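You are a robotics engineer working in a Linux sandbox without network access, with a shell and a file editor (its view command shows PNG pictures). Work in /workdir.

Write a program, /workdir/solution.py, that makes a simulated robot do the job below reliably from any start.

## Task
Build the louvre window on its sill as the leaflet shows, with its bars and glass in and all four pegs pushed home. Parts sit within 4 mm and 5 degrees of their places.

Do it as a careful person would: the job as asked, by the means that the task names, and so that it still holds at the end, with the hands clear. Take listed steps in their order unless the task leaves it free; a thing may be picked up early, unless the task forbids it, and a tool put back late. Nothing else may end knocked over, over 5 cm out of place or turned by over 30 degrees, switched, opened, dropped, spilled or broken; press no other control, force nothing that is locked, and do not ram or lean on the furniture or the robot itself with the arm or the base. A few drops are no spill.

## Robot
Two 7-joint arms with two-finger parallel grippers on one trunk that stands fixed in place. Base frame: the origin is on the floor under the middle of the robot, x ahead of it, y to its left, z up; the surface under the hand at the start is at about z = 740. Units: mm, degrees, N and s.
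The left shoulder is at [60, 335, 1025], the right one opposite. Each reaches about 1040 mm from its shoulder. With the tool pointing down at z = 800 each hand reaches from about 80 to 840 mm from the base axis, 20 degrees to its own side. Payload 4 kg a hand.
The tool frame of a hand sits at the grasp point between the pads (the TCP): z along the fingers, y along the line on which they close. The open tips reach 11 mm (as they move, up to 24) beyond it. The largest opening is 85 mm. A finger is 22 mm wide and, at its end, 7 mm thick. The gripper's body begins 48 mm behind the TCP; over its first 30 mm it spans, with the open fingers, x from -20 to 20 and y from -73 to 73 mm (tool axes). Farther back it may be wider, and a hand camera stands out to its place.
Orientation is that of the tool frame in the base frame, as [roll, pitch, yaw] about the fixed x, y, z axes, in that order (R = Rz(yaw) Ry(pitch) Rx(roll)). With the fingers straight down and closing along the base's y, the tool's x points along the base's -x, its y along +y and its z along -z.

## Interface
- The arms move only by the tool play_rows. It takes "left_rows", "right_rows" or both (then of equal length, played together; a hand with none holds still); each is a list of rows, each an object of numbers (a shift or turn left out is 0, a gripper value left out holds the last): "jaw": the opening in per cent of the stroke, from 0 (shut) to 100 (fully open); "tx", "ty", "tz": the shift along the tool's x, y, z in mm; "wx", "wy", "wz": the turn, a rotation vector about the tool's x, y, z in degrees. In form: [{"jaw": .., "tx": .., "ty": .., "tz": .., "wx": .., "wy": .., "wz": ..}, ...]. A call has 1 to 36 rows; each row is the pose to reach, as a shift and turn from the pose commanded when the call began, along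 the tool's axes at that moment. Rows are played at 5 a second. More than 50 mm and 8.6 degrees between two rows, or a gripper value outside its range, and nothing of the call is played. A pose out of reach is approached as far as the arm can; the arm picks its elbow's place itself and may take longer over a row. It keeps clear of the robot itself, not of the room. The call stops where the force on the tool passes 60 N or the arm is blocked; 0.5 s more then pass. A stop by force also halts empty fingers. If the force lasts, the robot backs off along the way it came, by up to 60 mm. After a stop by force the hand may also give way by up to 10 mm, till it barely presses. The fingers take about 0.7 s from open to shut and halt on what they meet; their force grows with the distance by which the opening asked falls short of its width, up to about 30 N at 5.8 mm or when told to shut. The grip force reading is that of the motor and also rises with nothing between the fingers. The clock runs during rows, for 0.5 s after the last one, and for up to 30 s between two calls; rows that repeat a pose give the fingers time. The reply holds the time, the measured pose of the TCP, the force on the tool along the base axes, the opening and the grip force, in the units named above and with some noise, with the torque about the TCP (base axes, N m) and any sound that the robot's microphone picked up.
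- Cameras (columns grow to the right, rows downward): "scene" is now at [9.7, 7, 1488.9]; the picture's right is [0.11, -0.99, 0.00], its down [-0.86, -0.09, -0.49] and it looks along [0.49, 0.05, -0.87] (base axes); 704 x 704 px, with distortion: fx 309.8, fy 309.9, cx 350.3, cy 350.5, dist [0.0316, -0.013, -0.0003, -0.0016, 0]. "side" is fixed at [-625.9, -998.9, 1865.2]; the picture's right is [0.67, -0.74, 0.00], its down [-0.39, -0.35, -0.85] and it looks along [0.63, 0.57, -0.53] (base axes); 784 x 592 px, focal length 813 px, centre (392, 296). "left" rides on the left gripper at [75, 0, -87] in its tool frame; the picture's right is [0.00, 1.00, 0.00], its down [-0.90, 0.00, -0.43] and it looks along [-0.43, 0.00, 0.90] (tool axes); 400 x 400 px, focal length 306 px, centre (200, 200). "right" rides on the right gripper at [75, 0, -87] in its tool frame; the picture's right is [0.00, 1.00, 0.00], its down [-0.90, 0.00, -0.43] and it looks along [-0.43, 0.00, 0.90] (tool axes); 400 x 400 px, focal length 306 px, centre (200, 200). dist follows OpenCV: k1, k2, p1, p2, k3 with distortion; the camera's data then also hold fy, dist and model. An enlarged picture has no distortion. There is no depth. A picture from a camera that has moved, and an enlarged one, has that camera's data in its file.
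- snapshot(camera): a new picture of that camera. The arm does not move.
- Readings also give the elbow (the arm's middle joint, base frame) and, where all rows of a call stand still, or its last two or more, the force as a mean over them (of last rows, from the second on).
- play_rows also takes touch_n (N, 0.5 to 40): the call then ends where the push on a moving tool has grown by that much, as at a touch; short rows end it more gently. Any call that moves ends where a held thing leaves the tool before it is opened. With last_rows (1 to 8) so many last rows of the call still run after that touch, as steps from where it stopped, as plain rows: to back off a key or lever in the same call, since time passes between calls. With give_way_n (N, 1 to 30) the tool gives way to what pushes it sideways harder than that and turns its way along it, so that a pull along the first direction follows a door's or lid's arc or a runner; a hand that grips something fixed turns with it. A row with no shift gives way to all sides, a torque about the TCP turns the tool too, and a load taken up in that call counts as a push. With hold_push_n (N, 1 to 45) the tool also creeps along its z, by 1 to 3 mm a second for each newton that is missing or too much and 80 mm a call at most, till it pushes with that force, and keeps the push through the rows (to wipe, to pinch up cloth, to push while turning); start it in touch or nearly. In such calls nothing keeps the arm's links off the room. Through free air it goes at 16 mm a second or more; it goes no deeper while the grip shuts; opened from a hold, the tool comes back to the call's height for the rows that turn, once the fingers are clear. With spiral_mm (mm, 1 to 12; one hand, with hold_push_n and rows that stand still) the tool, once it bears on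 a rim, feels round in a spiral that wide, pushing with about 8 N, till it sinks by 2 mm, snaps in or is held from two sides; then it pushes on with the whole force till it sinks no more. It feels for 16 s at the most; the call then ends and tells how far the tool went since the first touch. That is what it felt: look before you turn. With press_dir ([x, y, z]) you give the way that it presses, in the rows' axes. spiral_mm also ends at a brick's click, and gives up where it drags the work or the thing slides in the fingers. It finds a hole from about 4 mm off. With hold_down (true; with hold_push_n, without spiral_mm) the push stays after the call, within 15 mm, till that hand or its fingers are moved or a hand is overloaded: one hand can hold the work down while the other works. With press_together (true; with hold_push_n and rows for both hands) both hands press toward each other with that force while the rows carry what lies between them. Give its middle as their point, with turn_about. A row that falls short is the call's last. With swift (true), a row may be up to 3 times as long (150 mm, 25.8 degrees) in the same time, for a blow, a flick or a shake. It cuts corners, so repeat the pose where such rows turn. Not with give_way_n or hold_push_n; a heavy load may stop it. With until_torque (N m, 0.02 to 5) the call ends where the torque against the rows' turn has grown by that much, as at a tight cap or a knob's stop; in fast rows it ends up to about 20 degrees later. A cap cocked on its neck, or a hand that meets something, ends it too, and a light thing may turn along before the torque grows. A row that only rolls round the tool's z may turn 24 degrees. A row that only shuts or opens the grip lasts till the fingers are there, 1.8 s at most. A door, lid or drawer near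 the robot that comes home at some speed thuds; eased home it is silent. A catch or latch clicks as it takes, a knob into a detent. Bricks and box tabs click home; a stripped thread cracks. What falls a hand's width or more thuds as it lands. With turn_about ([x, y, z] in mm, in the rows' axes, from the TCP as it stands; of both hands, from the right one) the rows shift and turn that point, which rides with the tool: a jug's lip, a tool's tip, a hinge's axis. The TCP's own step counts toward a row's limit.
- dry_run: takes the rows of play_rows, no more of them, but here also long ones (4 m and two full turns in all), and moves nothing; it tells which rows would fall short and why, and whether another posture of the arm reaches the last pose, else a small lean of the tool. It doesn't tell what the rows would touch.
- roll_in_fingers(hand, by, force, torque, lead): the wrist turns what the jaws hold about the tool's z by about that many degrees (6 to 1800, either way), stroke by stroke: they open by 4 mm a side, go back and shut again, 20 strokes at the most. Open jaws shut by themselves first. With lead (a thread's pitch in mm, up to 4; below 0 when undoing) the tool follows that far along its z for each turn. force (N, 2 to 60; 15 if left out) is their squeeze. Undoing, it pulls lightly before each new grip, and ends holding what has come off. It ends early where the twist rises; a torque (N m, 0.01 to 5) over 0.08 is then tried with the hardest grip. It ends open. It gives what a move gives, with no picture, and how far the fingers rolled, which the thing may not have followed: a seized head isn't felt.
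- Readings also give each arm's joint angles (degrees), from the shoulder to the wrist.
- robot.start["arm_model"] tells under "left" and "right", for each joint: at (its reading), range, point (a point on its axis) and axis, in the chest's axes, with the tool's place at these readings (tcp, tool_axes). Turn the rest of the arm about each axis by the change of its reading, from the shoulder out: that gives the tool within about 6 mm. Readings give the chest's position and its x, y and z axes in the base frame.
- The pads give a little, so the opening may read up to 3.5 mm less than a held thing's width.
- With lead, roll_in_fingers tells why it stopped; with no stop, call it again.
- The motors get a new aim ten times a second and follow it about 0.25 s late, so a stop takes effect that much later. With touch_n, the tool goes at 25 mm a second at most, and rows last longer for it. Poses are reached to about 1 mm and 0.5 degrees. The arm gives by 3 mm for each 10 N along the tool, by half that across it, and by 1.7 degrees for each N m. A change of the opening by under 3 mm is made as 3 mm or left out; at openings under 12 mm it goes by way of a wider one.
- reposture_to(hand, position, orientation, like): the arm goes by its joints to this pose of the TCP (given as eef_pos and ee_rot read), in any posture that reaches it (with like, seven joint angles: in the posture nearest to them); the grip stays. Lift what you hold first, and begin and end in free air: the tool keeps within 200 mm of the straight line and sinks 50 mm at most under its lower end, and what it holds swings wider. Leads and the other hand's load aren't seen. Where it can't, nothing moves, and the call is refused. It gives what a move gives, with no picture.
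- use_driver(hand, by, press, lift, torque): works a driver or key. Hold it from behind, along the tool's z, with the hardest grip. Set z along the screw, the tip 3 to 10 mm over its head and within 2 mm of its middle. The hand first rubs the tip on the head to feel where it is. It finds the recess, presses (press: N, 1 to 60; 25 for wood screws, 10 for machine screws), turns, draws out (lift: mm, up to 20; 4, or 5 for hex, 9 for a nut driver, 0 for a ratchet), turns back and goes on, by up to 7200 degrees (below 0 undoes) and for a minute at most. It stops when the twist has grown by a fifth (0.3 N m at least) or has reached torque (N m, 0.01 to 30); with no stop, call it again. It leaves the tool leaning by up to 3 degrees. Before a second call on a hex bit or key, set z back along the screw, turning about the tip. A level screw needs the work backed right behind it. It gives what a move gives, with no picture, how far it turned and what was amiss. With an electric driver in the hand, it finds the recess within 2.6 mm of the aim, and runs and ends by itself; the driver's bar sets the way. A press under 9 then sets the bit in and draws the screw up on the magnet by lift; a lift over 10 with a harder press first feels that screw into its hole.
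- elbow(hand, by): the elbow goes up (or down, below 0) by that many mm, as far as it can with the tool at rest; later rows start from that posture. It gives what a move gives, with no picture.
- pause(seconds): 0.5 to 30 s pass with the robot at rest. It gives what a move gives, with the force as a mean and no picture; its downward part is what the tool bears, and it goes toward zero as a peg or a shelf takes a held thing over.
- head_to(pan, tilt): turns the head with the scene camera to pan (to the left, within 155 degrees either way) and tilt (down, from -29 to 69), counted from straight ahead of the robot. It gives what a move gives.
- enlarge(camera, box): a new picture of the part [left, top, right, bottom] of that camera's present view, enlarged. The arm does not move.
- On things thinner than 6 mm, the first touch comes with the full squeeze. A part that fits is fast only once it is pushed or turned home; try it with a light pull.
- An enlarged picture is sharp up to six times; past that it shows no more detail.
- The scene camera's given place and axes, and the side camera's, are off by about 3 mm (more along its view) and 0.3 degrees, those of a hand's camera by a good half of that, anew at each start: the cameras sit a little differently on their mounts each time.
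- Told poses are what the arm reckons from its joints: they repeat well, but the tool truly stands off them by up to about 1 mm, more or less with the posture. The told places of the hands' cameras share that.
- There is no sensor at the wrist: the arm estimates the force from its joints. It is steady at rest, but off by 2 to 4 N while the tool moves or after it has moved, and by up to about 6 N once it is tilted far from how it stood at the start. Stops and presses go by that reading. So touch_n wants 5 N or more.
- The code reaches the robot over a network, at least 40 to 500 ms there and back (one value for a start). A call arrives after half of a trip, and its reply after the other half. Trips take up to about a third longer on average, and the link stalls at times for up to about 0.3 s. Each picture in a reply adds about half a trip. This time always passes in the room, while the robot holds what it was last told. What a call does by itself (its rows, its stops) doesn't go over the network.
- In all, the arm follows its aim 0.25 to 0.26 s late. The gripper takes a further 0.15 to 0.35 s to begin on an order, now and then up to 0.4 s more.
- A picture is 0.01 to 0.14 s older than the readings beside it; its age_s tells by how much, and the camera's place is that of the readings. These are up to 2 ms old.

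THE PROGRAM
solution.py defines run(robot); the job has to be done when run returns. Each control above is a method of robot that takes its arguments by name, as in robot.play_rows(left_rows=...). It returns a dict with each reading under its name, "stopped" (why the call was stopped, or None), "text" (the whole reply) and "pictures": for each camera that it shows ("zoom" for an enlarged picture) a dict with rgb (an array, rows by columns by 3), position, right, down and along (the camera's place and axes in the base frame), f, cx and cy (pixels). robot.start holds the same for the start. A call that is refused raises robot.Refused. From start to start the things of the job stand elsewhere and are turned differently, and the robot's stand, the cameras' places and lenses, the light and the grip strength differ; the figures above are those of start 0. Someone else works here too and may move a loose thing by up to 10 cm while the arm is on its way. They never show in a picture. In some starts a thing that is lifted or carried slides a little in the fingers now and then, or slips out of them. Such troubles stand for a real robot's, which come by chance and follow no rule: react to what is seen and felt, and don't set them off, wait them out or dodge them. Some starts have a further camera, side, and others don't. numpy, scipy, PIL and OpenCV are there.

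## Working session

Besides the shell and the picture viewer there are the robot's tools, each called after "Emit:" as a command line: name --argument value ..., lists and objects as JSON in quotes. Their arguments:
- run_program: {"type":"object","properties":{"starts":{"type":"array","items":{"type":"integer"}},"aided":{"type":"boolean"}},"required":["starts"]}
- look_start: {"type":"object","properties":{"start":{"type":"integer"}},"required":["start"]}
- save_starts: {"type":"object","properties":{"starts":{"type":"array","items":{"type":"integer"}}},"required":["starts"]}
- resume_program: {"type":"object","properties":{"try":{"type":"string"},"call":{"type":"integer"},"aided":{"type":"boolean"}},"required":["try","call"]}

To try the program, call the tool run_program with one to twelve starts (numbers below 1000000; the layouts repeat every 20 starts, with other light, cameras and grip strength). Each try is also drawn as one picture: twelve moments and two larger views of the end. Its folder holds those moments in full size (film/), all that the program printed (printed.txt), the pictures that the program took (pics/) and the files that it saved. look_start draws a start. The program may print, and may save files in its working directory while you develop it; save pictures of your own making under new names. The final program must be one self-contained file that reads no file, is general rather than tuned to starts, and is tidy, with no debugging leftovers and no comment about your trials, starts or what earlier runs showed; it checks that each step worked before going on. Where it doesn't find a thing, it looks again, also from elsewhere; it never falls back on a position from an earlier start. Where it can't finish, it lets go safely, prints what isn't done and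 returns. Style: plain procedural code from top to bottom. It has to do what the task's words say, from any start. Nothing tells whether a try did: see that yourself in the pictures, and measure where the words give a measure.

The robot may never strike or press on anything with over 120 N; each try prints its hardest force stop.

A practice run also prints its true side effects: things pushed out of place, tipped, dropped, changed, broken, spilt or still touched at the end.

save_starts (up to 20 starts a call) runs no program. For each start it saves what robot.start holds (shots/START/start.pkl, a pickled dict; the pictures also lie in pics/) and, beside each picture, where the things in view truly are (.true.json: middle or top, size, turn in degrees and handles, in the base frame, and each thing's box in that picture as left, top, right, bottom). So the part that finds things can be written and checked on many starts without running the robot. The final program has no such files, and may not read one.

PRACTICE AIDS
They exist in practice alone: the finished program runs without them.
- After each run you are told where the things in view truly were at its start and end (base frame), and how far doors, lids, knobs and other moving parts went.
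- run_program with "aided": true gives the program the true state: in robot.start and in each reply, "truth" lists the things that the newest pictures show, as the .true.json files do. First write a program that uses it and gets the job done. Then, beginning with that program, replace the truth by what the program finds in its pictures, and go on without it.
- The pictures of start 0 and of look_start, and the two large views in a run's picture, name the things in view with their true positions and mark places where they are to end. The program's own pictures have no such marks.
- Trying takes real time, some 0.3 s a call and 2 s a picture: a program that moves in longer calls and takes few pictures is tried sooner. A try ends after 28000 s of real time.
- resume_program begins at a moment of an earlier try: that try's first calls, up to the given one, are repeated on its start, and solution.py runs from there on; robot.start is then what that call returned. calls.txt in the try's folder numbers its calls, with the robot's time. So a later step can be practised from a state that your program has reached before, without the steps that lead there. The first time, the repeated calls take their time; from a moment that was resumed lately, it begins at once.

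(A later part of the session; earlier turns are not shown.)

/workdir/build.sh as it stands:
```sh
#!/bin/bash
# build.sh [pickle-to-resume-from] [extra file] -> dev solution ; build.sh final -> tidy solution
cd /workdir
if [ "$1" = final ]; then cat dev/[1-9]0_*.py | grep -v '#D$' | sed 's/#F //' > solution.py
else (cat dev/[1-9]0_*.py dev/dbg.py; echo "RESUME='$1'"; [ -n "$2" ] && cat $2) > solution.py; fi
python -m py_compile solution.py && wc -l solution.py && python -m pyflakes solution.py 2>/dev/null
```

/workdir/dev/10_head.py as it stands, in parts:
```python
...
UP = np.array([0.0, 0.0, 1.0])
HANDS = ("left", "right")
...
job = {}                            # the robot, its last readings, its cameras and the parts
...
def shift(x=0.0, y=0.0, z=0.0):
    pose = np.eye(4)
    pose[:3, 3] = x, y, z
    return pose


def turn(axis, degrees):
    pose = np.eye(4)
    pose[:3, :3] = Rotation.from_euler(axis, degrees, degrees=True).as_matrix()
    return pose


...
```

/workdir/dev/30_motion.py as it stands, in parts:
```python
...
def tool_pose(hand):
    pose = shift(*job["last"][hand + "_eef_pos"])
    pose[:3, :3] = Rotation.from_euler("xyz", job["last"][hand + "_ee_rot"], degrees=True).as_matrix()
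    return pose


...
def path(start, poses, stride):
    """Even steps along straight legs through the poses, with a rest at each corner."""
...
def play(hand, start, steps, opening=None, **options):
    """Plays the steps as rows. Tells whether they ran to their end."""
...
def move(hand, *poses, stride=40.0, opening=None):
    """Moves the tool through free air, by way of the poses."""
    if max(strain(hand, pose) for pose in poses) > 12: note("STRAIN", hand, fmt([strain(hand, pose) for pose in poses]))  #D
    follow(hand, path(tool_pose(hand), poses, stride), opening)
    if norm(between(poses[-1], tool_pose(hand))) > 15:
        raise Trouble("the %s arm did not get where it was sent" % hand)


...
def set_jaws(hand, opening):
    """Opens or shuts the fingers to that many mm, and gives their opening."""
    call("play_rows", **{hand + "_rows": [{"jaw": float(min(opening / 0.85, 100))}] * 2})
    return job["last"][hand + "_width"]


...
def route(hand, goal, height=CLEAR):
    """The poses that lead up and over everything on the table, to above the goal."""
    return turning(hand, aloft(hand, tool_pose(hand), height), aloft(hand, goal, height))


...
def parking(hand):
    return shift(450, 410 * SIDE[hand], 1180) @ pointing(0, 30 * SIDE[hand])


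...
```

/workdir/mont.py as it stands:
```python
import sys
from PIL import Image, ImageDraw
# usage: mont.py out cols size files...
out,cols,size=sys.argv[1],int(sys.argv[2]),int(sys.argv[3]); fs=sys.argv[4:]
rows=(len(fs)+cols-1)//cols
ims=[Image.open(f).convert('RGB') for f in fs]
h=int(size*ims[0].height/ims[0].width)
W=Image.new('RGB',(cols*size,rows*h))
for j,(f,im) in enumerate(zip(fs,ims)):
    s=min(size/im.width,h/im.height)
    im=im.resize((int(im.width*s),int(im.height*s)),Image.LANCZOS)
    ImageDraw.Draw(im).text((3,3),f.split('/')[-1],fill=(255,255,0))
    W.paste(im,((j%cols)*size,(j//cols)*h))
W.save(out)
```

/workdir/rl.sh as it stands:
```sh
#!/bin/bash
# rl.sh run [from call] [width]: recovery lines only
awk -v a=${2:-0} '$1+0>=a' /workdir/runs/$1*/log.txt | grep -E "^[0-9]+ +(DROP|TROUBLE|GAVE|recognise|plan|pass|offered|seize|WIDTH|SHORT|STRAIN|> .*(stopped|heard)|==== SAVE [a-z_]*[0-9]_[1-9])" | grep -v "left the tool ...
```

```bash
cd /workdir; for s in 66 67 68 69; do echo == $s; ./rl.sh 043_start$s | grep -v "TOUCH$" | head -52; done; grep sight runs/043_start66/log.txt | cut -c1-170 | head -24
```

```text
== 66
94 DROP bar from [579.8 -206.5 807.4][-0.09 0.00 1.30] row 9 of 12
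100 TROUBLE the bar or its place is not to be seen where it should be
105 ==== SAVE bar4_1 call 105
109 TROUBLE the bar or its place is not to be seen where it should be
114 ==== SAVE bar4_2 call 114
118 TROUBLE the bar or its place is not to be seen where it should be
123 ==== SAVE bar4_3 call 123
127 TROUBLE the bar or its place is not to be seen where it should be
132 ==== SAVE bar4_4 call 132
136 TROUBLE the bar or its place is not to be seen where it should be
141 ==== SAVE bar4_5 call 141
145 TROUBLE the bar or its place is not to be seen where it should be
150 ==== SAVE bar4_6 call 150
158 SHORT right [-8.0 4.9 -18.5 -0.7 -1.8 -0.2] [8.8, 32.1, -47.3, 78.2, 39.7, 61.3, 122.7] 0
158 TROUBLE the right arm did not get where it was sent
162 SHORT right [7.2 -3.1 16.4 -0.0 1.7 0.0] [-18.8, 26.2, -51.2, 90.2, 34.1, 56.9, 140.7] 0
163 ==== SAVE bar4_7 call 163
271 ==== SAVE peg1_1 call 271
340 TROUBLE the peg or its place is not to be seen where it should be
349 ==== SAVE peg2_1 call 349
359 DROP head rail from [371.0 36.7 817.1][-0.00 0.10 -1.55] row 3 of 30
360    > play_rows ('l', '[371.9 36.4 1026.8]', '[2.0 -0.3 0.0]', 71.6)  heard: thud
363 TROUBLE the head rail slipped out of the fingers
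369 ==== SAVE peg2_2 call 369
384 recognise [370.4 35.2 756.4][-0.14 0.01 89.50] [0.88 0.88 0.76 0.76 0.76 0.76 0.88 0.88] [1.00 0.90 0.75 0.64]
385 plan left 6 True 0 58 [370.4 35.2 766.4][-179.86 -12.01 -90.53] 1
392 seize [-0.1 -0.5 -0.8 -0.1 -0.1 -0.1]
395 ==== SAVE peg2_3 call 395
435 ==== SAVE peg2_4 call 435
479 DROP glass blade from [542.5 458.0 750.0][0.00 -0.00 111.42] row 5 of 7
483 TROUBLE the glass blade slipped out of the fingers
515 DROP glass blade from [516.0 525.2 839.4][0.00 -0.00 111.62] row 2 of 23
516    > play_rows ('l', '[516.7 524.2 1076.7]', '[1.7 1.2 0.1]', 18.7)  heard: thud
519 TROUBLE the glass blade slipped out of the fingers
524 ==== SAVE glass_blade3_1 call 524
529 WIDTH 0.0
536 WIDTH 0.0
543 WIDTH 0.0
550 WIDTH 0.0
552 TROUBLE cannot get hold of the glass blade
557 ==== SAVE glass_blade3_2 call 557
562 WIDTH 0.0
569 WIDTH 0.0
576 WIDTH 0.0
583 WIDTH 0.0
585 TROUBLE cannot get hold of the glass blade
590 ==== SAVE glass_blade3_3 call 590
595 WIDTH 0.0
602 WIDTH 0.0
609 WIDTH 0.0
616 WIDTH 0.0
618 TROUBLE cannot get hold of the glass blade
== 67
109 DROP bar from [541.9 -194.8 807.1][-0.00 -0.00 4.30] row 3 of 9
113 TROUBLE the bar slipped out of the fingers
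118 ==== SAVE bar5_1 call 118
133 recognise [773.5 -44.3 878.5][98.73 -65.11 159.31] [0.60 0.60 0.70 0.70] [0.38 0.37 0.93 0.80]
149 recognise [770.9 -68.6 850.7][145.35 64.16 -33.76] [0.74 0.74 0.52 0.52] [0.47 0.31 0.78 0.98]
165 recognise [617.1 34.1 785.2][-174.86 -0.54 -111.60] [0.58 0.58 0.76 0.76] [0.85 0.75 0.68 0.69]
181 recognise [715.5 -677.3 842.4][177.29 58.42 -43.67] [0.65 0.65 0.68 0.68] [0.67 0.73 0.63 0.62]
181 GAVE UP cannot find the bar
== 68
78 DROP bar from [529.8 -208.0 806.7][0.00 -0.00 -6.44] row 9 of 15
82 TROUBLE the bar slipped out of the fingers
87 ==== SAVE bar3_1 call 87
102 recognise [603.3 102.6 784.7][-19.94 0.14 67.88] [0.91 0.91 0.94 0.94] [0.96 0.95 0.89 0.91]
103 plan left 118 False 0 9.2 [610.6 116.9 804.2][175.94 -0.14 -112.12] 1
109 seize [-0.2 -0.5 -0.6 0.3 -0.1 0.1]
111 plan right 17 True  10 [378.7 -55.3 1250.5][149.70 33.79 -155.08] 1
113 STRAIN left [30.8 0.0 0.0 0.0]
118 offered [0.8 0.6 0.1 -0.2 -0.0 0.3] [0.47 0.99] [-49.8, 48.7, -124.2, 119.8, 60.5, 33.4, 159.4]
120 seize [0.2 -0.6 0.2 0.0 -0.2 -0.2]
125 ==== SAVE bar3_2 call 125
225 STRAIN left [0.0 29.6 0.0]
225 DROP head rail from [387.8 99.9 817.4][-0.00 -0.00 -6.64] row 1 of 30
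226    > play_rows ('l', '[388.2 100.1 955.5]', '[1.5 2.0 0.9]', 71.6)  heard: thud
229 TROUBLE the head rail slipped out of the fingers
234 ==== SAVE peg1_1 call 234
249 recognise [381.7 102.7 769.4][-89.73 -0.16 -94.27] [0.77 0.77 0.96 0.96 0.96 0.96 0.77 0.77] [0.98 0.96 0.95 0.94]
250 plan right 109 False 0 32.0 [378.3 57.9 793.6][179.73 0.16 85.73] 1
255 seize [0.5 -0.6 0.1 -0.2 0.0 0.0]
257 plan left 10 True  58 [365.6 7.2 1155.3][-142.72 33.51 165.78] 1
259 plan left 167 False  58.0 [376.0 2.3 1159.5][151.42 -25.62 -10.82] 2
261 plan left 169 False  58.0 [384.0 0.8 1163.3][-151.42 25.62 169.18] 3
263 plan left 169 False  58.0 [352.7 6.7 1144.7][145.45 -34.24 -8.94] 4
265 plan left 171 False  58.0 [345.4 7.9 1139.6][-145.45 34.24 171.06] 5
267 plan left 173 False  58.0 [399.9 -2.3 1171.1][151.42 -25.62 -10.82] 6
269 plan left 174 False  58.0 [330.7 10.2 1129.5][145.45 -34.24 -8.94] 7
271 plan left 175 False  58.0 [407.9 -3.8 1175.0][-151.42 25.62 169.18] 8
273 plan left 176 False  58.0 [357.7 14.0 1163.3][142.62 -17.38 -5.56] 9
275 plan left 176 False  58.0 [323.3 11.4 1124.4][-145.45 34.24 171.06] 10
277 plan left 179 False  58.0 [423.8 -6.9 1182.8][151.42 -25.62 -10.82] 11
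279 plan left 180 False  58.0 [340.6 15.7 1157.9][-142.62 17.38 174.44] 12
281 plan left 181 False  58.0 [329.7 14.7 1149.1][144.24 -24.45 -4.13] 13
283 plan left 182 False  58.0 [395.6 15.1 1180.9][135.19 -29.19 2.12] 14
285 plan left 182 False  58.0 [395.6 15.1 1180.9][-135.19 29.19 -177.88] 15
287 plan left 182 False  58.0 [326.0 -5.8 1114.5][142.62 -27.88 -3.37] 16
289 plan left 184 False  58.0 [321.1 17.1 1147.9][-144.24 24.45 175.87] 17
291 plan left 185 False  58.0 [419.8 0.7 1193.9][-151.42 25.62 169.18] 18
293 plan left 186 False  58.0 [417.2 -3.0 1157.4][136.52 -18.52 5.37] 19
295 plan left 186 False  58.0 [374.1 19.2 1174.7][135.19 -29.19 2.12] 20
297 plan left 186 False  58.0 [374.1 19.2 1174.7][-135.19 29.19 -177.88] 21
299 plan left 186 False  58.0 [414.3 22.3 1199.0][135.19 -29.19 2.12] 22
301 plan left 186 False  58.0 [414.3 22.3 1199.0][-135.19 29.19 -177.88] 23
303 plan left 188 False  58.0 [426.1 -4.3 1158.0][-136.52 18.52 -174.63] 24
305 plan left 190 False  58.0 [310.8 21.4 1128.9][145.45 -34.24 -8.94] 25
307 plan left 197 False  58.0 [313.0 27.2 1158.4][144.24 -24.45 -4.13] 26
309 plan left 202 False  32.0 [373.8 10.4 1216.5][165.76 -77.71 -77.88] 27
311 plan left 203 False  32.0 [372.6 16.0 1190.1][165.76 -77.71 -77.88] 28
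313 plan left 204 False  32.0 [380.1 16.0 1127.2][-95.67 -65.74 -173.37] 29
315 plan left 204 False  32.0 [372.6 21.2 1164.2][129.45 -67.25 -36.69] 30
317 plan left 204 False  32.0 [360.4 14.1 1187.9][-152.25 -51.14 -120.68] 31
319 plan left 204 False  32.0 [377.8 20.9 1170.2][-112.27 62.83 159.73] 32
321 plan left 204 False  32.0 [365.4 20.8 1168.6][-152.91 -61.63 -113.05] 33
== 69
50 SHORT right [2.6 -0.4 4.3 -0.0 0.0 -0.0] [33.0, 47.7, -46.8, 52.4, 51.5, 78.1, 122.9] 0
76 DROP bar from [497.1 -208.5 807.2][-0.09 -0.00 3.05] row 8 of 15
79 SHORT right [19.3 -54.6 -8.6 0.4 -0.0 1.3] [13.2, 32.4, -48.2, 76.8, 42.4, 68.0, 123.3] 0
79 TROUBLE the right arm did not get where it was sent
84 GAVE UP the bar slipped out of the fingers
44 sight [43, 44] [0.9 0.6 -0.9 -0.2 -0.4 0.1] held [1.00] [1.00 1.00] anchors [1.00 1.00] ['[-0.1 0.5 0.0]', '[-0.2 -0.2 0.0]']
62 sight [61, 62] [-0.3 0.3 -0.3 -0.2 -0.2 0.1] held [1.00] [1.00 1.00] anchors [1.00 1.00] ['[-0.2 0.9 -0.0]', '[-0.1 0.0 -0.0]']
79 sight [78, 79] [-1.3 0.5 0.3 -0.1 0.3 0.1] held [1.00] [1.00 1.00] anchors [0.98 1.00] ['[0.0 0.7 0.0]', '[0.4 0.1 -0.3]']
100 sight [99, 100] [-3.5 -1.6 -21.2 2.8 2.7 -1.1] held [0.42 0.42 0.46] [0.53 0.40] anchors [1.00 1.00] ['[-0.1 0.8 -0.0]', '[0.2 0.2 -0.0]']
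109 sight [108, 109] [-0.8 -2.8 -8.5 2.1 -1.4 -0.8] held [0.36 0.39 0.42] [0.36 0.47] anchors [0.97 1.00] ['[-0.0 0.7 0.1]', '[0.1 0.1 -0.0]']
118 sight [117, 118] [-2.3 -3.6 -4.5 2.7 -10.4 -1.1] held [0.17 0.21 0.37] [0.34 0.38] anchors [1.00 1.00] ['[-0.0 0.8 0.0]', '[0.0 0.1 -0.0]']
127 sight [126, 127] [-4.6 -2.7 -13.7 2.4 -9.0 -1.0] held [0.23 0.25 0.36] [0.40 0.34] anchors [1.00 1.00] ['[0.0 0.8 0.1]', '[-0.1 -0.0 0.0]']
136 sight [135, 136] [-5.2 -2.1 -4.5 2.7 -9.5 -1.1] held [0.22 0.20 0.40] [0.39 0.40] anchors [0.98 1.00] ['[-0.2 0.7 0.0]', '[-0.1 0.0 -0.0]']
145 sight [144, 145] [-1.6 0.8 -5.4 4.3 4.4 -1.7] held [0.44 0.46 0.55] [0.48 0.61] anchors [1.00 1.00] ['[-0.1 0.8 0.0]', '[-0.1 0.0 -0.0]']
154 sight [153, 154] [-10.6 2.0 3.3 4.5 0.1 -1.9] held [0.44 0.46 0.96] [0.95 0.98] anchors [1.00 1.00] ['[-0.1 0.8 0.1]', '[-0.0 0.1 -0.0]']
157 sight [156, 157] [-0.4 0.2 1.6 0.3 -0.6 -0.1] held [0.98] [0.96 0.99] anchors [0.98 1.00] ['[-0.2 0.8 0.0]', '[0.1 0.1 -0.0]']
167 sight [166, 167] [9.6 -1.9 18.3 -2.9 -10.5 1.2] held [0.44 0.43 0.85] [0.50 0.98] anchors [1.00 1.00] ['[-0.3 0.8 -0.1]', '[0.2 0.2 0.0]']
170 sight [169, 170] [1.7 0.1 4.0 -1.5 5.9 0.3] held [0.98] [0.97 0.99] anchors [1.00 1.00] ['[0.1 0.8 0.0]', '[0.2 0.2 0.0]']
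173 sight [172, 173] [-1.2 -0.1 -1.6 -0.1 0.7 0.1] held [0.99] [0.98 1.00] anchors [1.00 1.00] ['[-0.1 0.6 -0.1]', '[0.1 0.1 -0.0]']
191 sight [190, 191] [-2.9 0.3 1.1 -0.1 0.5 0.0] held [1.00] [0.99 1.00] anchors [1.00 1.00] ['[-0.2 0.7 -0.0]', '[0.1 0.2 -0.0]']
210 sight [209, 210] [-1.1 0.1 2.1 -0.1 0.1 -0.4] held [0.95] [0.99 0.93] anchors [1.00 1.00] ['[0.3 -0.1 -0.0]', '[-0.1 -0.1 -0.0]']
228 sight [227, 228] [-1.5 -0.6 2.5 0.1 -0.0 0.3] held [0.95] [0.97 0.94] anchors [0.99 1.00] ['[0.0 -0.1 0.0]', '[-0.1 0.0 0.1]']
254 sight [253, 254] [-2.4 -0.0 0.1 -0.0 1.5 -0.0] held [0.96] [0.96 0.00] anchors [0.97 1.00] ['[-0.2 1.0 -0.5]', '[-0.1 0.0 -0.0]']
332 sight [331, 332] [-0.8 0.8 -0.1 -0.2 -0.1 -0.3] held [0.96] [0.96 0.00] anchors [1.00 1.00] ['[-0.1 1.3 -0.6]', '[-0.1 0.0 0.0]']
340 sight [339, 340] [0.2 -0.9 -0.5 0.2 -0.7 0.4] held [0.99] [0.99 0.00] anchors [0.39 0.34] ['[0.1 -0.3 0.2]', '[2.2 -0.1 1.4]']
418 sight [417, 418] [0.6 0.1 0.1 0.0 -0.7 0.1] held [0.96] [0.96 0.00] anchors [1.00 0.99] ['[-0.3 1.3 -0.4]', '[0.0 0.1 0.0]']
500 sight [499, 500] [1.3 0.2 -0.2 0.0 -0.5 -0.0] held [1.00] [1.00 1.00] anchors [0.88 0.95 0.24 0.79 0.20 0.70] ['[0.3 -0.4 -0.2]', '[-0.0 0.2 -0.0]']
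```

```bash
cd /workdir && awk '$1+0>=300 && $1+0<=350' runs/043_start66/log.txt | grep -v " press " | cut -c1-210 | grep -v "('l'.*('r'"; grep "inspect glass" runs/04[0-3]*/log.txt runs/035*/log.txt | cut -c1-120 | awk '{print $NF}' | tr '\n' ' '; grep "inspect glass" runs/043*/log.txt; sed -n '325,342p' runs/043_start66/calls.txt | cut -c1-100
```

```text
308 eased 46.5 of 43.6 [1.3 0.3 0.4 45.8 -0.9 -0.4] [1.1 0.2 -1.1 -2.4 -0.8 -1.5] [33.4, 56.3, -32.0, 86.1, 70.2, 31.1, 68.5]
313 spot sill [313] [593.0 39.8 780.0][-0.00 0.00 -3.04] [0.6 0.6 0.0 0.0 0.0 -0.3] 0.91
313 inspect peg 313 [-0.2 -0.1 -0.0 -0.0 -0.0 0.0] [1.00]
313 ==== SAVE peg2_0 call 313
314 spot head rail [314] [370.6 35.7 772.0][-0.00 -0.00 -1.56] [-0.0 -0.1 -0.0 -0.0 -0.0 -0.0] 1.00
315 spot head rail [315] [370.6 35.8 772.0][-0.00 -0.00 -1.56] [0.0 0.1 -0.0 0.0 -0.0 0.0] 1.00
317 spot peg block [317] [545.6 -349.6 777.0][-0.00 0.00 -5.31] [-0.2 0.1 -0.0 -0.0 0.0 0.2] 0.93
319 grip peg [-1.7 0.2 1.1] [-24.1, 39.8, -28.3, 121.0, 66.5, 19.8, 115.5]
320 aside [0.0 0.0 0.0] roll 0
323 check 323 0.86 330 0.97
326 check 326 0.81 210 0.99
329 backed [13.1 -1.4 -2.3] [2.9 -0.6 0.1] [13.3, 70.7, -35.4, 48.3, 9.8, 54.4, 64.5] [447.0, 245.0, 1166.8]
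332 sight [331, 332] [-0.8 0.8 -0.1 -0.2 -0.1 -0.3] held [0.96] [0.96 0.00] anchors [1.00 1.00] ['[-0.1 1.3 -0.6]', '[-0.1 0.0 0.0]']
334 lined [0.30 -0.10 -0.47] [0.28 -0.04 0.07] [17.3, 41.8, -28.6, 114.9, 62.8, 31.2, 82.7]
334 in [-34.70 -0.14 -0.51 0.28 -0.04 0.07] [0.2 -0.4 1.1]
335    > play_rows ('r', '[451.3 -92.5 776.7]', '[-0.7 -0.7 0.0]', 14.4) stopped in row 4 (right hand): TOUCH
336 in [-33.82 -0.16 -0.34 0.19 0.06 0.24] [-0.7 -0.7 0.0]
340 sight [339, 340] [0.2 -0.9 -0.5 0.2 -0.7 0.4] held [0.99] [0.99 0.00] anchors [0.39 0.34] ['[0.1 -0.3 0.2]', '[2.2 -0.1 1.4]']
340 TROUBLE the peg or its place is not to be seen where it should be
340 time_s: 598.7
340 ==== SAVE trouble340 call 340
346 spot sill [346] [584.8 36.3 780.0][-0.00 0.00 -0.92] [-8.0 -3.9 0.0 0.0 0.0 2.1] 0.38
347 spot sill [347] [561.9 44.3 780.0][0.00 0.00 8.12] [-31.3 2.8 0.0 -0.0 0.0 11.2] 0.93
348 spot sill [348] [562.0 44.4 780.0][0.00 0.00 8.14] [0.0 0.1 0.0 -0.0 0.0 0.0] 0.98
349 spot sill [349] [561.9 44.4 780.0][0.00 0.00 8.14] [-0.0 -0.0 0.0 -0.0 0.0 0.0] 0.97
349 ==== SAVE peg2_1 call 349
350 spot head rail [350] [370.6 35.7 772.0][-0.00 -0.00 -1.56] [-0.0 -0.1 -0.0 -0.0 -0.0 -0.0] 1.00
[1.00] [0.99] [1.00] [0.99] [0.99] [1.00] [0.89] [1.00] [0.80] [0.85] [0.82] [0.85] [0.86] [0.82] [0.82] [0.82] [0.79] [0.54] [0.56] [0.59] [0.61] [0.54] [0.53] [0.78] [0.66] [0.70] [0.65] [0.56] runs/043_start66/log.txt:488 inspect glass blade 488 [-2.5 1.6 -0.0 -0.0 -1.0 0.2] [0.89]
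runs/043_start66/log.txt:509 inspect glass blade 509 [-0.4 -1.2 -0.0 0.0 -0.2 0.1] [1.00]
runs/043_start66/log.txt:524 inspect glass blade 524 [4.6 2.0 0.0 0.0 1.9 -1.1] [0.80]
runs/043_start66/log.txt:557 inspect glass blade 557 [4.6 1.9 0.0 -0.0 2.0 -1.1] [0.85]
runs/043_start66/log.txt:590 inspect glass blade 590 [4.6 1.6 0.0 -0.0 1.9 -1.1] [0.82]
runs/043_start66/log.txt:623 inspect glass blade 623 [4.7 1.8 0.0 -0.0 2.0 -1.3] [0.85]
runs/043_start66/log.txt:656 inspect glass blade 656 [4.6 1.8 0.0 -0.0 1.9 -1.1] [0.86]
runs/043_start66/log.txt:689 inspect glass blade 689 [4.6 1.9 0.0 -0.0 1.9 -1.1] [0.82]
runs/043_start66/log.txt:722 inspect glass blade 722 [4.7 1.6 0.0 -0.0 2.0 -1.2] [0.82]
runs/043_start66/log.txt:755 inspect glass blade 755 [4.5 2.0 0.0 -0.0 1.9 -1.0] [0.82]
runs/043_start66/log.txt:788 inspect glass blade 788 [4.6 -0.3 0.0 0.1 1.9 -1.1] [0.79]
325 581.1 s play_rows
326 581.3 s enlarge
327 584.1 s play_rows
328 586.4 s play_rows
329 588.9 s play_rows
330 590.0 s play_rows
331 590.2 s enlarge
332 590.5 s enlarge
333 592.4 s play_rows
334 593.5 s play_rows
335 595.1 s play_rows
336 596.3 s pause
337 597.6 s play_rows
338 598.7 s play_rows
339 598.9 s enlarge
340 599.1 s enlarge
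341 600.1 s enlarge
342 600.4 s enlarge
```

```bash
cd /workdir && for r in 026_start41 026_start46 035_start41 035_start47 040_start79 040_start61; do echo $r; grep -E "spot sill|SAVE" runs/$r/log.txt | awk '/SAVE/{s=$4} /spot sill/{gsub(/[][]/," "); k=sprintf("%.0f %.0f %.0f",$5/2,$6/2,$10/1.5); if(k!=o && $NF>0.55) print "   ",s,$1,$5,$6,$10; if($NF>0.55) o=k}'; done; python mont.py /tmp/a.png 3 560 runs/043_start66/ov03{31,32,39,40,41,42}.jpg
```

```text
026_start41
     3 600.7 61.6 -2.31
    bar_1 51 602.6 59.4 -2.04
    left_sill_peg 220 603.1 59.4 -2.29
026_start46
     3 591.7 31.8 -2.43
    bar_1 52 592.5 38.2 -2.51
    left_sill_peg 191 566.7 48.5 0.78
    left_sill_peg 226 567.0 48.7 0.75
    right_sill_peg 288 567.8 48.9 1.52
035_start41
     4 600.7 61.6 -2.31
    bar1_0 53 602.7 59.7 -2.01
    peg1_1 237 603.2 59.7 -2.24
    peg1_2 264 603.8 59.7 -2.46
    trouble300 307 570.8 65.1 -0.62
    peg1_5 350 571.5 65.0 -0.98
    peg1_6 378 572.0 65.1 -1.24
    peg2_1 435 573.5 65.7 -0.42
035_start47
     3 583.9 44.2 -1.01
    bar1_0 53 584.6 47.8 -1.30
    peg1_1 231 585.8 47.9 -1.99
    peg2_0 263 556.2 56.1 9.60
040_start79
     4 570.1 59.7 -6.51
    bar1_0 53 577.4 60.7 -6.63
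    peg1_0 216 577.9 60.8 -6.88
    peg1_1 258 582.2 58.3 -5.37
    peg2_0 293 570.5 63.7 -0.20
040_start61
     4 599.5 60.9 -2.15
    bar1_0 51 602.1 59.8 -2.05
    peg1_1 248 605.9 57.6 -0.90
    peg2_1 314 605.3 57.7 -0.19
    glass_blade1_0 334 601.8 58.4 0.71
```

View /tmp/a.png

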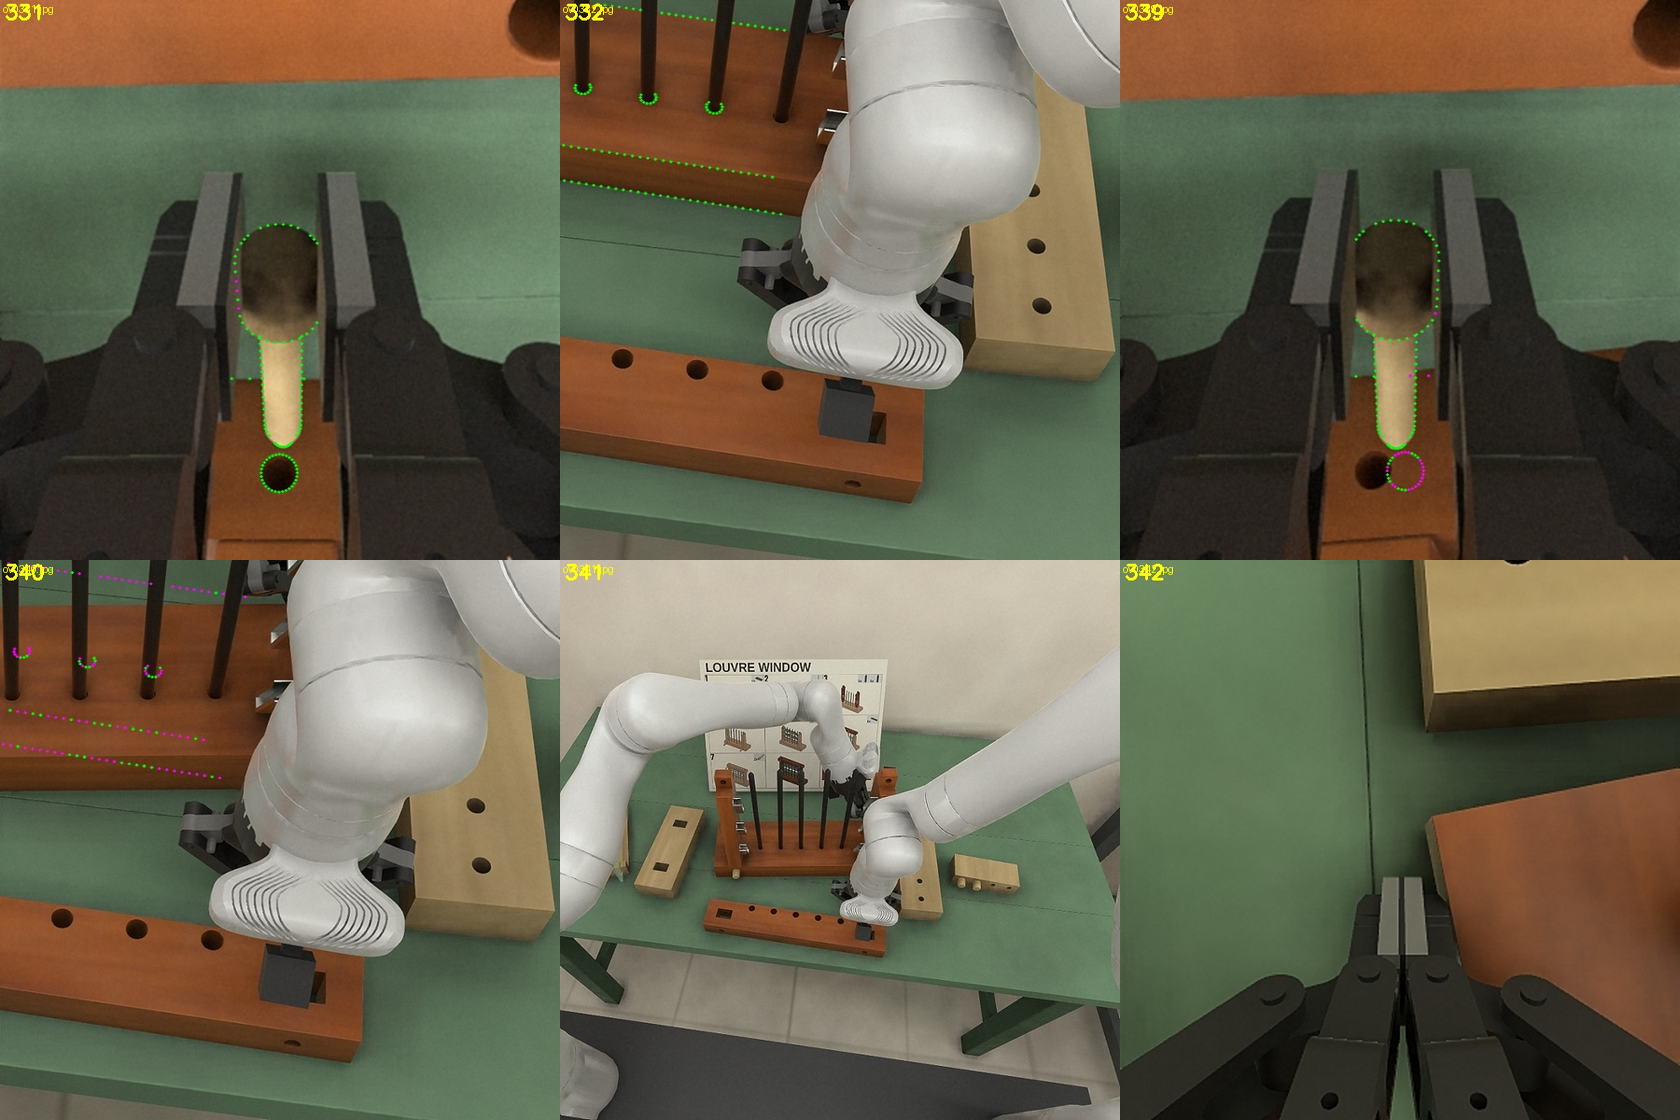

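```bash
cd /workdir && grep -A9 "^340 time_s" runs/043_start66/log.txt | cut -c1-120; awk '$1+0>=268 && $1+0<=294' runs/040_start79/log.txt | cut -c1-190 | grep -v "('l'.*('r'"; python mont.py /tmp/a.png 3 600 runs/043_start66/ov0{488,509,524}.jpg runs/043_start67/ov01{59,61,65}.jpg
```

```text
340 time_s: 598.7
left_eef_pos: [659.9, -93.8, 783.9]
left_ee_rot: [-179.8, -27.1, -92.9]
left_force: [0.5, -0.9, -1.7]
left_wrist_torque: [0.06, 0.04, 0.02]
left_width: 0.0
left_grip_force: 30.7
left_joint angles: [13.3, 70.7, -35.4, 48.4, 9.8, 54.5, 64.5]
left_elbow: [446.9, 245.0, 1167.0]
right_eef_pos: [434.8, -91.5, 776.4]
268 check 268 0.69 336
271 check 271 0.67 177
274 backed [12.2 -1.9 -2.2] [3.6 0.1 0.1] [13.5, 71.4, -44.6, 47.9, 27.5, 61.3, 55.0] [447.9, 244.2, 1162.9]
277 sight [276, 277] [-0.2 -0.1 -0.4 0.0 0.2 0.1] held [0.99] [0.99 0.00] anchors [0.98 1.00] ['[-0.1 -0.1 -0.3]', '[0.0 -0.0 0.0]']
279 lined [-0.45 0.17 -0.17] [-0.20 0.03 -0.41] [10.0, 50.7, -50.0, 113.1, 75.1, 49.6, 67.7]
279 in [-35.46 0.48 -0.15 -0.20 0.03 -0.41] [-0.1 -2.3 -0.5]
280    > play_rows ('r', '[451.0 -67.8 775.4]', '[2.4 -0.3 -0.8]', 14.8) stopped in row 13 (right hand): TOUCH
281 in [-17.54 0.99 -1.48 -0.11 0.13 -0.38] [3.7 0.0 -1.9]
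281 press [0.0 0.0 0.0 0.0 0.0 0.0] [0.0 0.0 0.0 0.0 0.0 0.0] [0.0 0.0 0.0 0.0 0.0 0.0] [179.9, -19.4, -95.1] [-179.5, 14.0, 174.5]
282 press [0.0 0.0 0.0 0.0 0.0 0.2] [0.0 0.0 0.0 2.2 -0.2 -0.2] [-0.1 -0.1 -0.1 -5.0 -0.7 0.1] [179.9, -19.4, -95.1] [-179.4, 13.9, 174.5]
283 press [0.0 0.0 0.1 0.1 -0.1 0.4] [-0.0 -0.0 -0.1 4.3 -0.5 -0.5] [0.1 -0.1 -0.2 -9.2 -0.2 0.6] [180.0, -19.4, -95.1] [-179.4, 13.7, 174.6]
284 press [0.4 0.3 0.4 0.9 -0.2 0.2] [-0.4 -0.3 -0.5 5.8 -0.7 -0.4] [2.3 0.2 -0.8 -12.7 -0.7 2.7] [180.0, -19.4, -95.0] [-179.4, 13.8, 174.6]
285 press [2.0 0.6 0.4 2.4 -0.5 0.4] [-2.6 -0.7 -0.8 6.9 -0.9 -0.3] [4.2 0.5 -1.0 -14.5 -0.9 1.8] [-179.8, -19.4, -95.0] [-179.3, 13.6, 174.5]
286 eased 0.5 of 0.0 [2.0 0.6 0.4 2.3 -0.7 0.8] [0.5 1.2 0.1 -0.9 0.0 -0.7] [8.6, 51.5, -49.6, 110.4, 74.1, 49.7, 71.8]
292 spot sill [292] [577.5 61.9 780.0][0.00 0.00 -2.42] [-5.0 3.2 -0.0 -0.0 -0.0 2.9] 0.49
293 spot sill [293] [570.5 63.7 780.0][0.00 0.00 -0.20] [-12.1 4.3 0.0 0.0 0.0 5.2] 0.89
294 spot sill [294] [570.8 63.7 780.0][0.00 0.00 -0.19] [0.3 -0.0 0.0 0.0 0.0 0.0] 0.97
```

View /tmp/a.png

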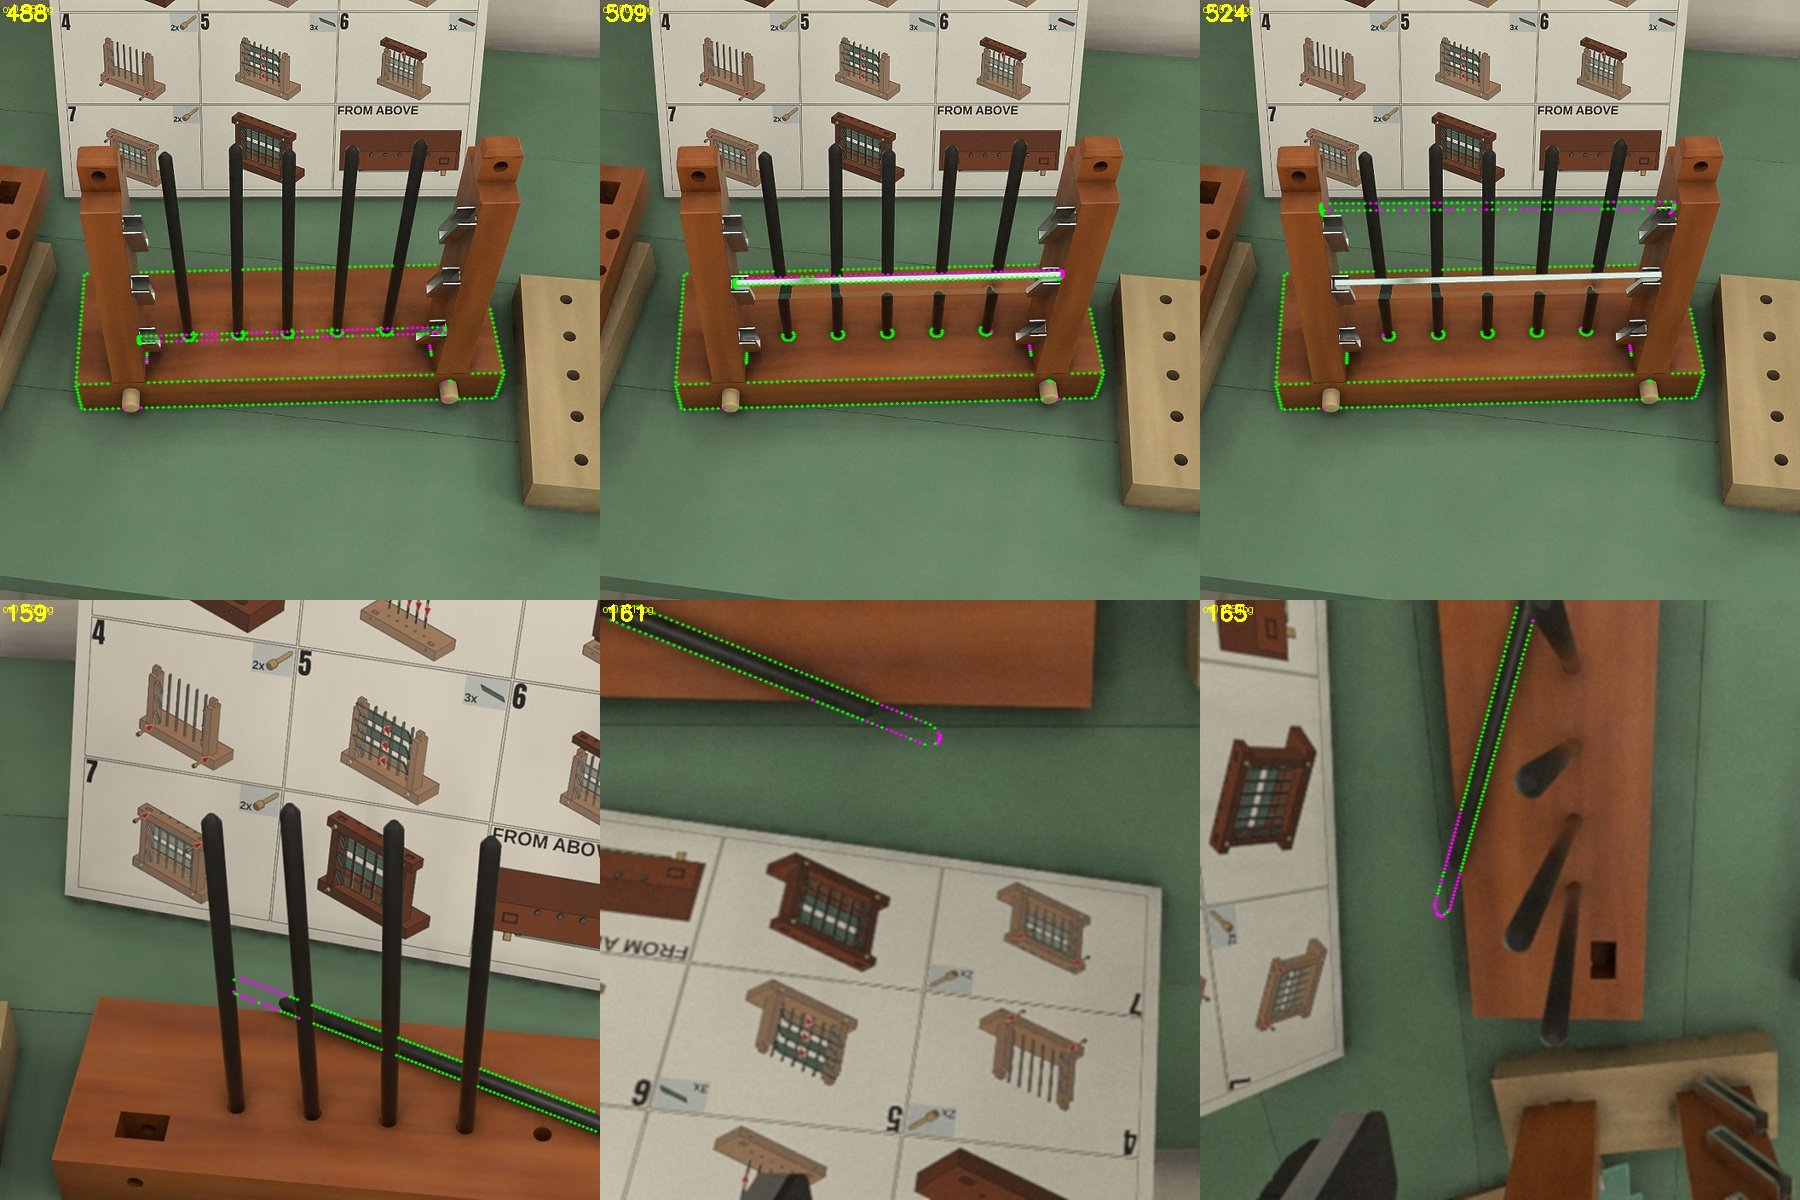

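```bash
cd /workdir && cat > /tmp/h.py <<'E'
def build(): pass
def tr(tag):
    r=job['robot'].snapshot(camera='scene'); s=[t for t in r['truth'] if 'sill' in t['name']][0]
    print(tag,job['last']['time_s'],s['centre'],s['yaw'],job['last']['left_eef_pos'],job['last']['left_elbow'],job['last']['left_force'],job['last']['right_eef_pos'],job['last']['right_force'])
def dev_hook():
    peg=[p for p in job['pegs'] if 'seat' in p and not p['home']][0]
    tr('start'); set_jaws('right',24); tr('open')
    way=turn('z',-5.4)[:3,0]
    move("left", shift(*8 * way) @ tool_pose("left"), stride=5.0); tr('left off')
    move("right", shift(*-12 * way) @ tool_pose("right"), shift(*40 * UP - 40 * way) @ tool_pose("right"), stride=10.0); tr('right off')
    for h in HANDS:
        steps=path(tool_pose(h),route(h,parking(h))+[parking(h)],40.0)
        for i in range(0,len(steps),3):
            play(h,tool_pose(h),steps[i:i+3]); tr(h+str(i))
E
./build.sh /workdir/runs/040_start79/job_peg2_1.pkl /tmp/h.py
```

```text
1816 solution.py
```

Emit:
resume_program --try "040_start79" --call 286 --aided true

```text
start 79: the program ran to its end; ended at 586 s after 39 calls; force stops 0; side effects: none; picture: runs/044_start79/film.png
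truly, at the start (base frame, mm): window sill middle [577.0, 61.0, 760.0], turned -97.0 degrees; left jamb middle [440.0, 304.0, 885.0], turned -91.0 degrees; right jamb middle [560.0, 315.0, 885.0], turned -91.0 degrees; burglar bar middle [443.0, -218.0, 875.0], turned -88.0 degrees; burglar bar middle [486.0, -211.0, 875.0], turned -88.0 degrees; burglar bar middle [527.0, -214.0, 875.0], turned -88.0 degrees; burglar bar middle [569.0, -208.0, 875.0], turned -88.0 degrees; burglar bar middle [611.0, -211.0, 875.0], turned -88.0 degrees; glass blade middle [620.0, 473.0, 788.0], turned -5.0 degrees; glass blade middle [617.0, 437.0, 788.0], turned -5.0 degrees; glass blade middle [614.0, 401.0, 788.0], turned -5.0 degrees; head rail middle [380.0, 26.0, 756.0], turned -86.0 degrees; frame peg middle [393.0, -314.0, 763.0], turned -72.0 degrees; frame peg middle [403.0, -345.0, 763.0], turned -72.0 degrees; frame peg middle [413.0, -375.0, 763.0], turned -72.0 degrees; frame peg middle [423.0, -406.0, 763.0], turned -72.0 degrees
truly, at the end (base frame, mm): window sill middle [571.0, 64.0, 760.0], turned -90.0 degrees; left jamb middle [537.0, 196.0, 885.0], turned -91.0 degrees; right jamb middle [536.0, -69.0, 885.0], turned -90.0 degrees; burglar bar middle [561.0, 149.0, 877.0], turned -99.0 degrees; burglar bar middle [560.0, 108.0, 877.0], turned -85.0 degrees; burglar bar middle [561.0, 61.0, 877.0], turned -81.0 degrees; burglar bar middle [560.0, 22.0, 877.0], turned -95.0 degrees; burglar bar middle [554.0, -21.0, 877.0], turned -81.0 degrees; glass blade middle [620.0, 473.0, 788.0], turned -5.0 degrees; glass blade middle [617.0, 437.0, 788.0], turned -5.0 degrees; glass blade middle [614.0, 401.0, 788.0], turned -5.0 degrees; head rail middle [500.0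, 310.0, 796.0], turned -180.0 degrees; frame peg middle [393.0, -314.0, 763.0], turned -72.0 degrees; frame peg middle [403.0, -345.0, 763.0], turned -72.0 degrees; frame peg middle [487.0, -72.0, 765.0], turned -96.0 degrees; frame peg middle [526.0, 202.0, 765.0], turned -90.0 degrees
ht off 558.5 [571.0, 64.0, 760.0] -90.0 [653.5, -81.4, 785.5] [450.0, 239.0, 1155.2] [0.9, 0.7, -0.7] [412.3, -64.4, 816.7] [1.6, 0.2, -2.2]
left0 560.3 [571.0, 64.0, 760.0] -90.0 [653.0, -80.4, 900.3] [406.0, 257.0, 1252.9] [1.7, 0.2, 0.2] [412.3, -64.4, 816.4] [1.3, 0.0, -2.1]
left3 562.0 [571.0, 64.0, 760.0] -90.0 [654.3, -82.0, 1013.9] [355.9, 262.0, 1317.0] [2.6, 1.9, -1.0] [412.3, -64.4, 816.4] [1.5, -0.3, -1.8]
left6 563.6 [571.0, 64.0, 760.0] -90.0 [652.9, -81.3, 1089.6] [319.0, 268.0, 1350.9] [2.9, 0.4, -0.2] [412.4, -64.5, 816.4] [1.4, -0.2, -1.8]
left9 565.3 [571.0, 64.0, 760.0] -90.0 [609.5, 23.9, 1109.8] [286.9, 343.1, 1379.0] [2.4, 1.9, -0.5] [412.4, -64.5, 816.5] [1.0, -0.9, -1.8]
left12 567.0 [571.0, 64.0, 760.0] -90.0 [566.6, 128.8, 1128.9] [248.9, 397.9, 1395.0] [2.1, 0.6, 0.2] [412.4, -64.4, 816.5] [1.6, -0.2, -1.7]
left15 568.6 [571.0, 64.0, 760.0] -90.0 [523.0, 234.7, 1148.1] [209.9, 434.0, 1403.9] [1.4, 0.9, -0.4] [412.4, -64.6, 816.4] [1.6, -0.7, -1.4]
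left18 570.3 [571.0, 64.0, 760.0] -90.0 [479.0, 339.6, 1166.7] [172.1, 459.0, 1409.0] [0.1, 1.8, -0.7] [412.5, -64.5, 816.4] [1.5, -1.2, -1.3]
left21 571.9 [571.0, 64.0, 760.0] -90.0 [450.4, 409.8, 1180.7] [152.9, 468.8, 1410.9] [1.2, -0.6, 0.7] [412.5, -64.6, 816.4] [1.8, -0.4, -1.1]
left24 573.4 [571.0, 64.0, 760.0] -90.0 [450.1, 410.1, 1179.9] [150.0, 470.0, 1411.1] [2.1, 1.2, 0.8] [412.5, -64.7, 816.4] [1.7, -0.4, -1.4]
right0 575.2 [571.0, 64.0, 760.0] -90.0 [450.1, 410.1, 1179.8] [150.0, 470.0, 1411.1] [1.6, 0.8, 0.7] [412.3, -64.4, 934.0] [-1.1, -0.3, -0.7]
right3 576.9 [571.0, 64.0, 760.0] -90.0 [450.2, 410.1, 1179.8] [150.0, 470.0, 1411.1] [1.8, 0.8, 0.8] [412.1, -65.0, 1051.8] [1.1, 0.9, -1.1]
right6 578.6 [571.0, 64.0, 760.0] -90.0 [450.1, 410.3, 1179.8] [150.0, 470.0, 1411.1] [1.7, 0.0, 0.4] [415.6, -102.6, 1099.5] [1.0, -0.2, -1.0]
right9 580.2 [571.0, 64.0, 760.0] -90.0 [450.2, 410.5, 1179.8] [150.0, 470.0, 1411.1] [1.6, 0.3, -0.1] [429.9, -218.6, 1129.8] [0.8, 0.2, -1.4]
right12 581.8 [571.0, 64.0, 760.0] -90.0 [450.0, 410.4, 1179.9] [150.0, 470.0, 1411.1] [0.6, 0.7, 0.4] [441.2, -333.4, 1160.6] [0.8, 0.5, -0.5]
right15 583.7 [571.0, 64.0, 760.0] -90.0 [450.2, 410.1, 1179.9] [150.0, 470.0, 1411.1] [0.5, 0.2, 0.1] [450.4, -409.4, 1179.8] [0.5, 1.5, 0.5]
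right18 585.2 [571.0, 64.0, 760.0] -90.0 [450.1, 410.3, 1179.9] [150.0, 470.0, 1411.1] [0.4, 0.2, 0.1] [449.6, -410.1, 1179.9] [1.0, 1.5, 0.8]
Not in place: head rail, glass blade, glass blade, glass blade, peg, peg, peg.
```

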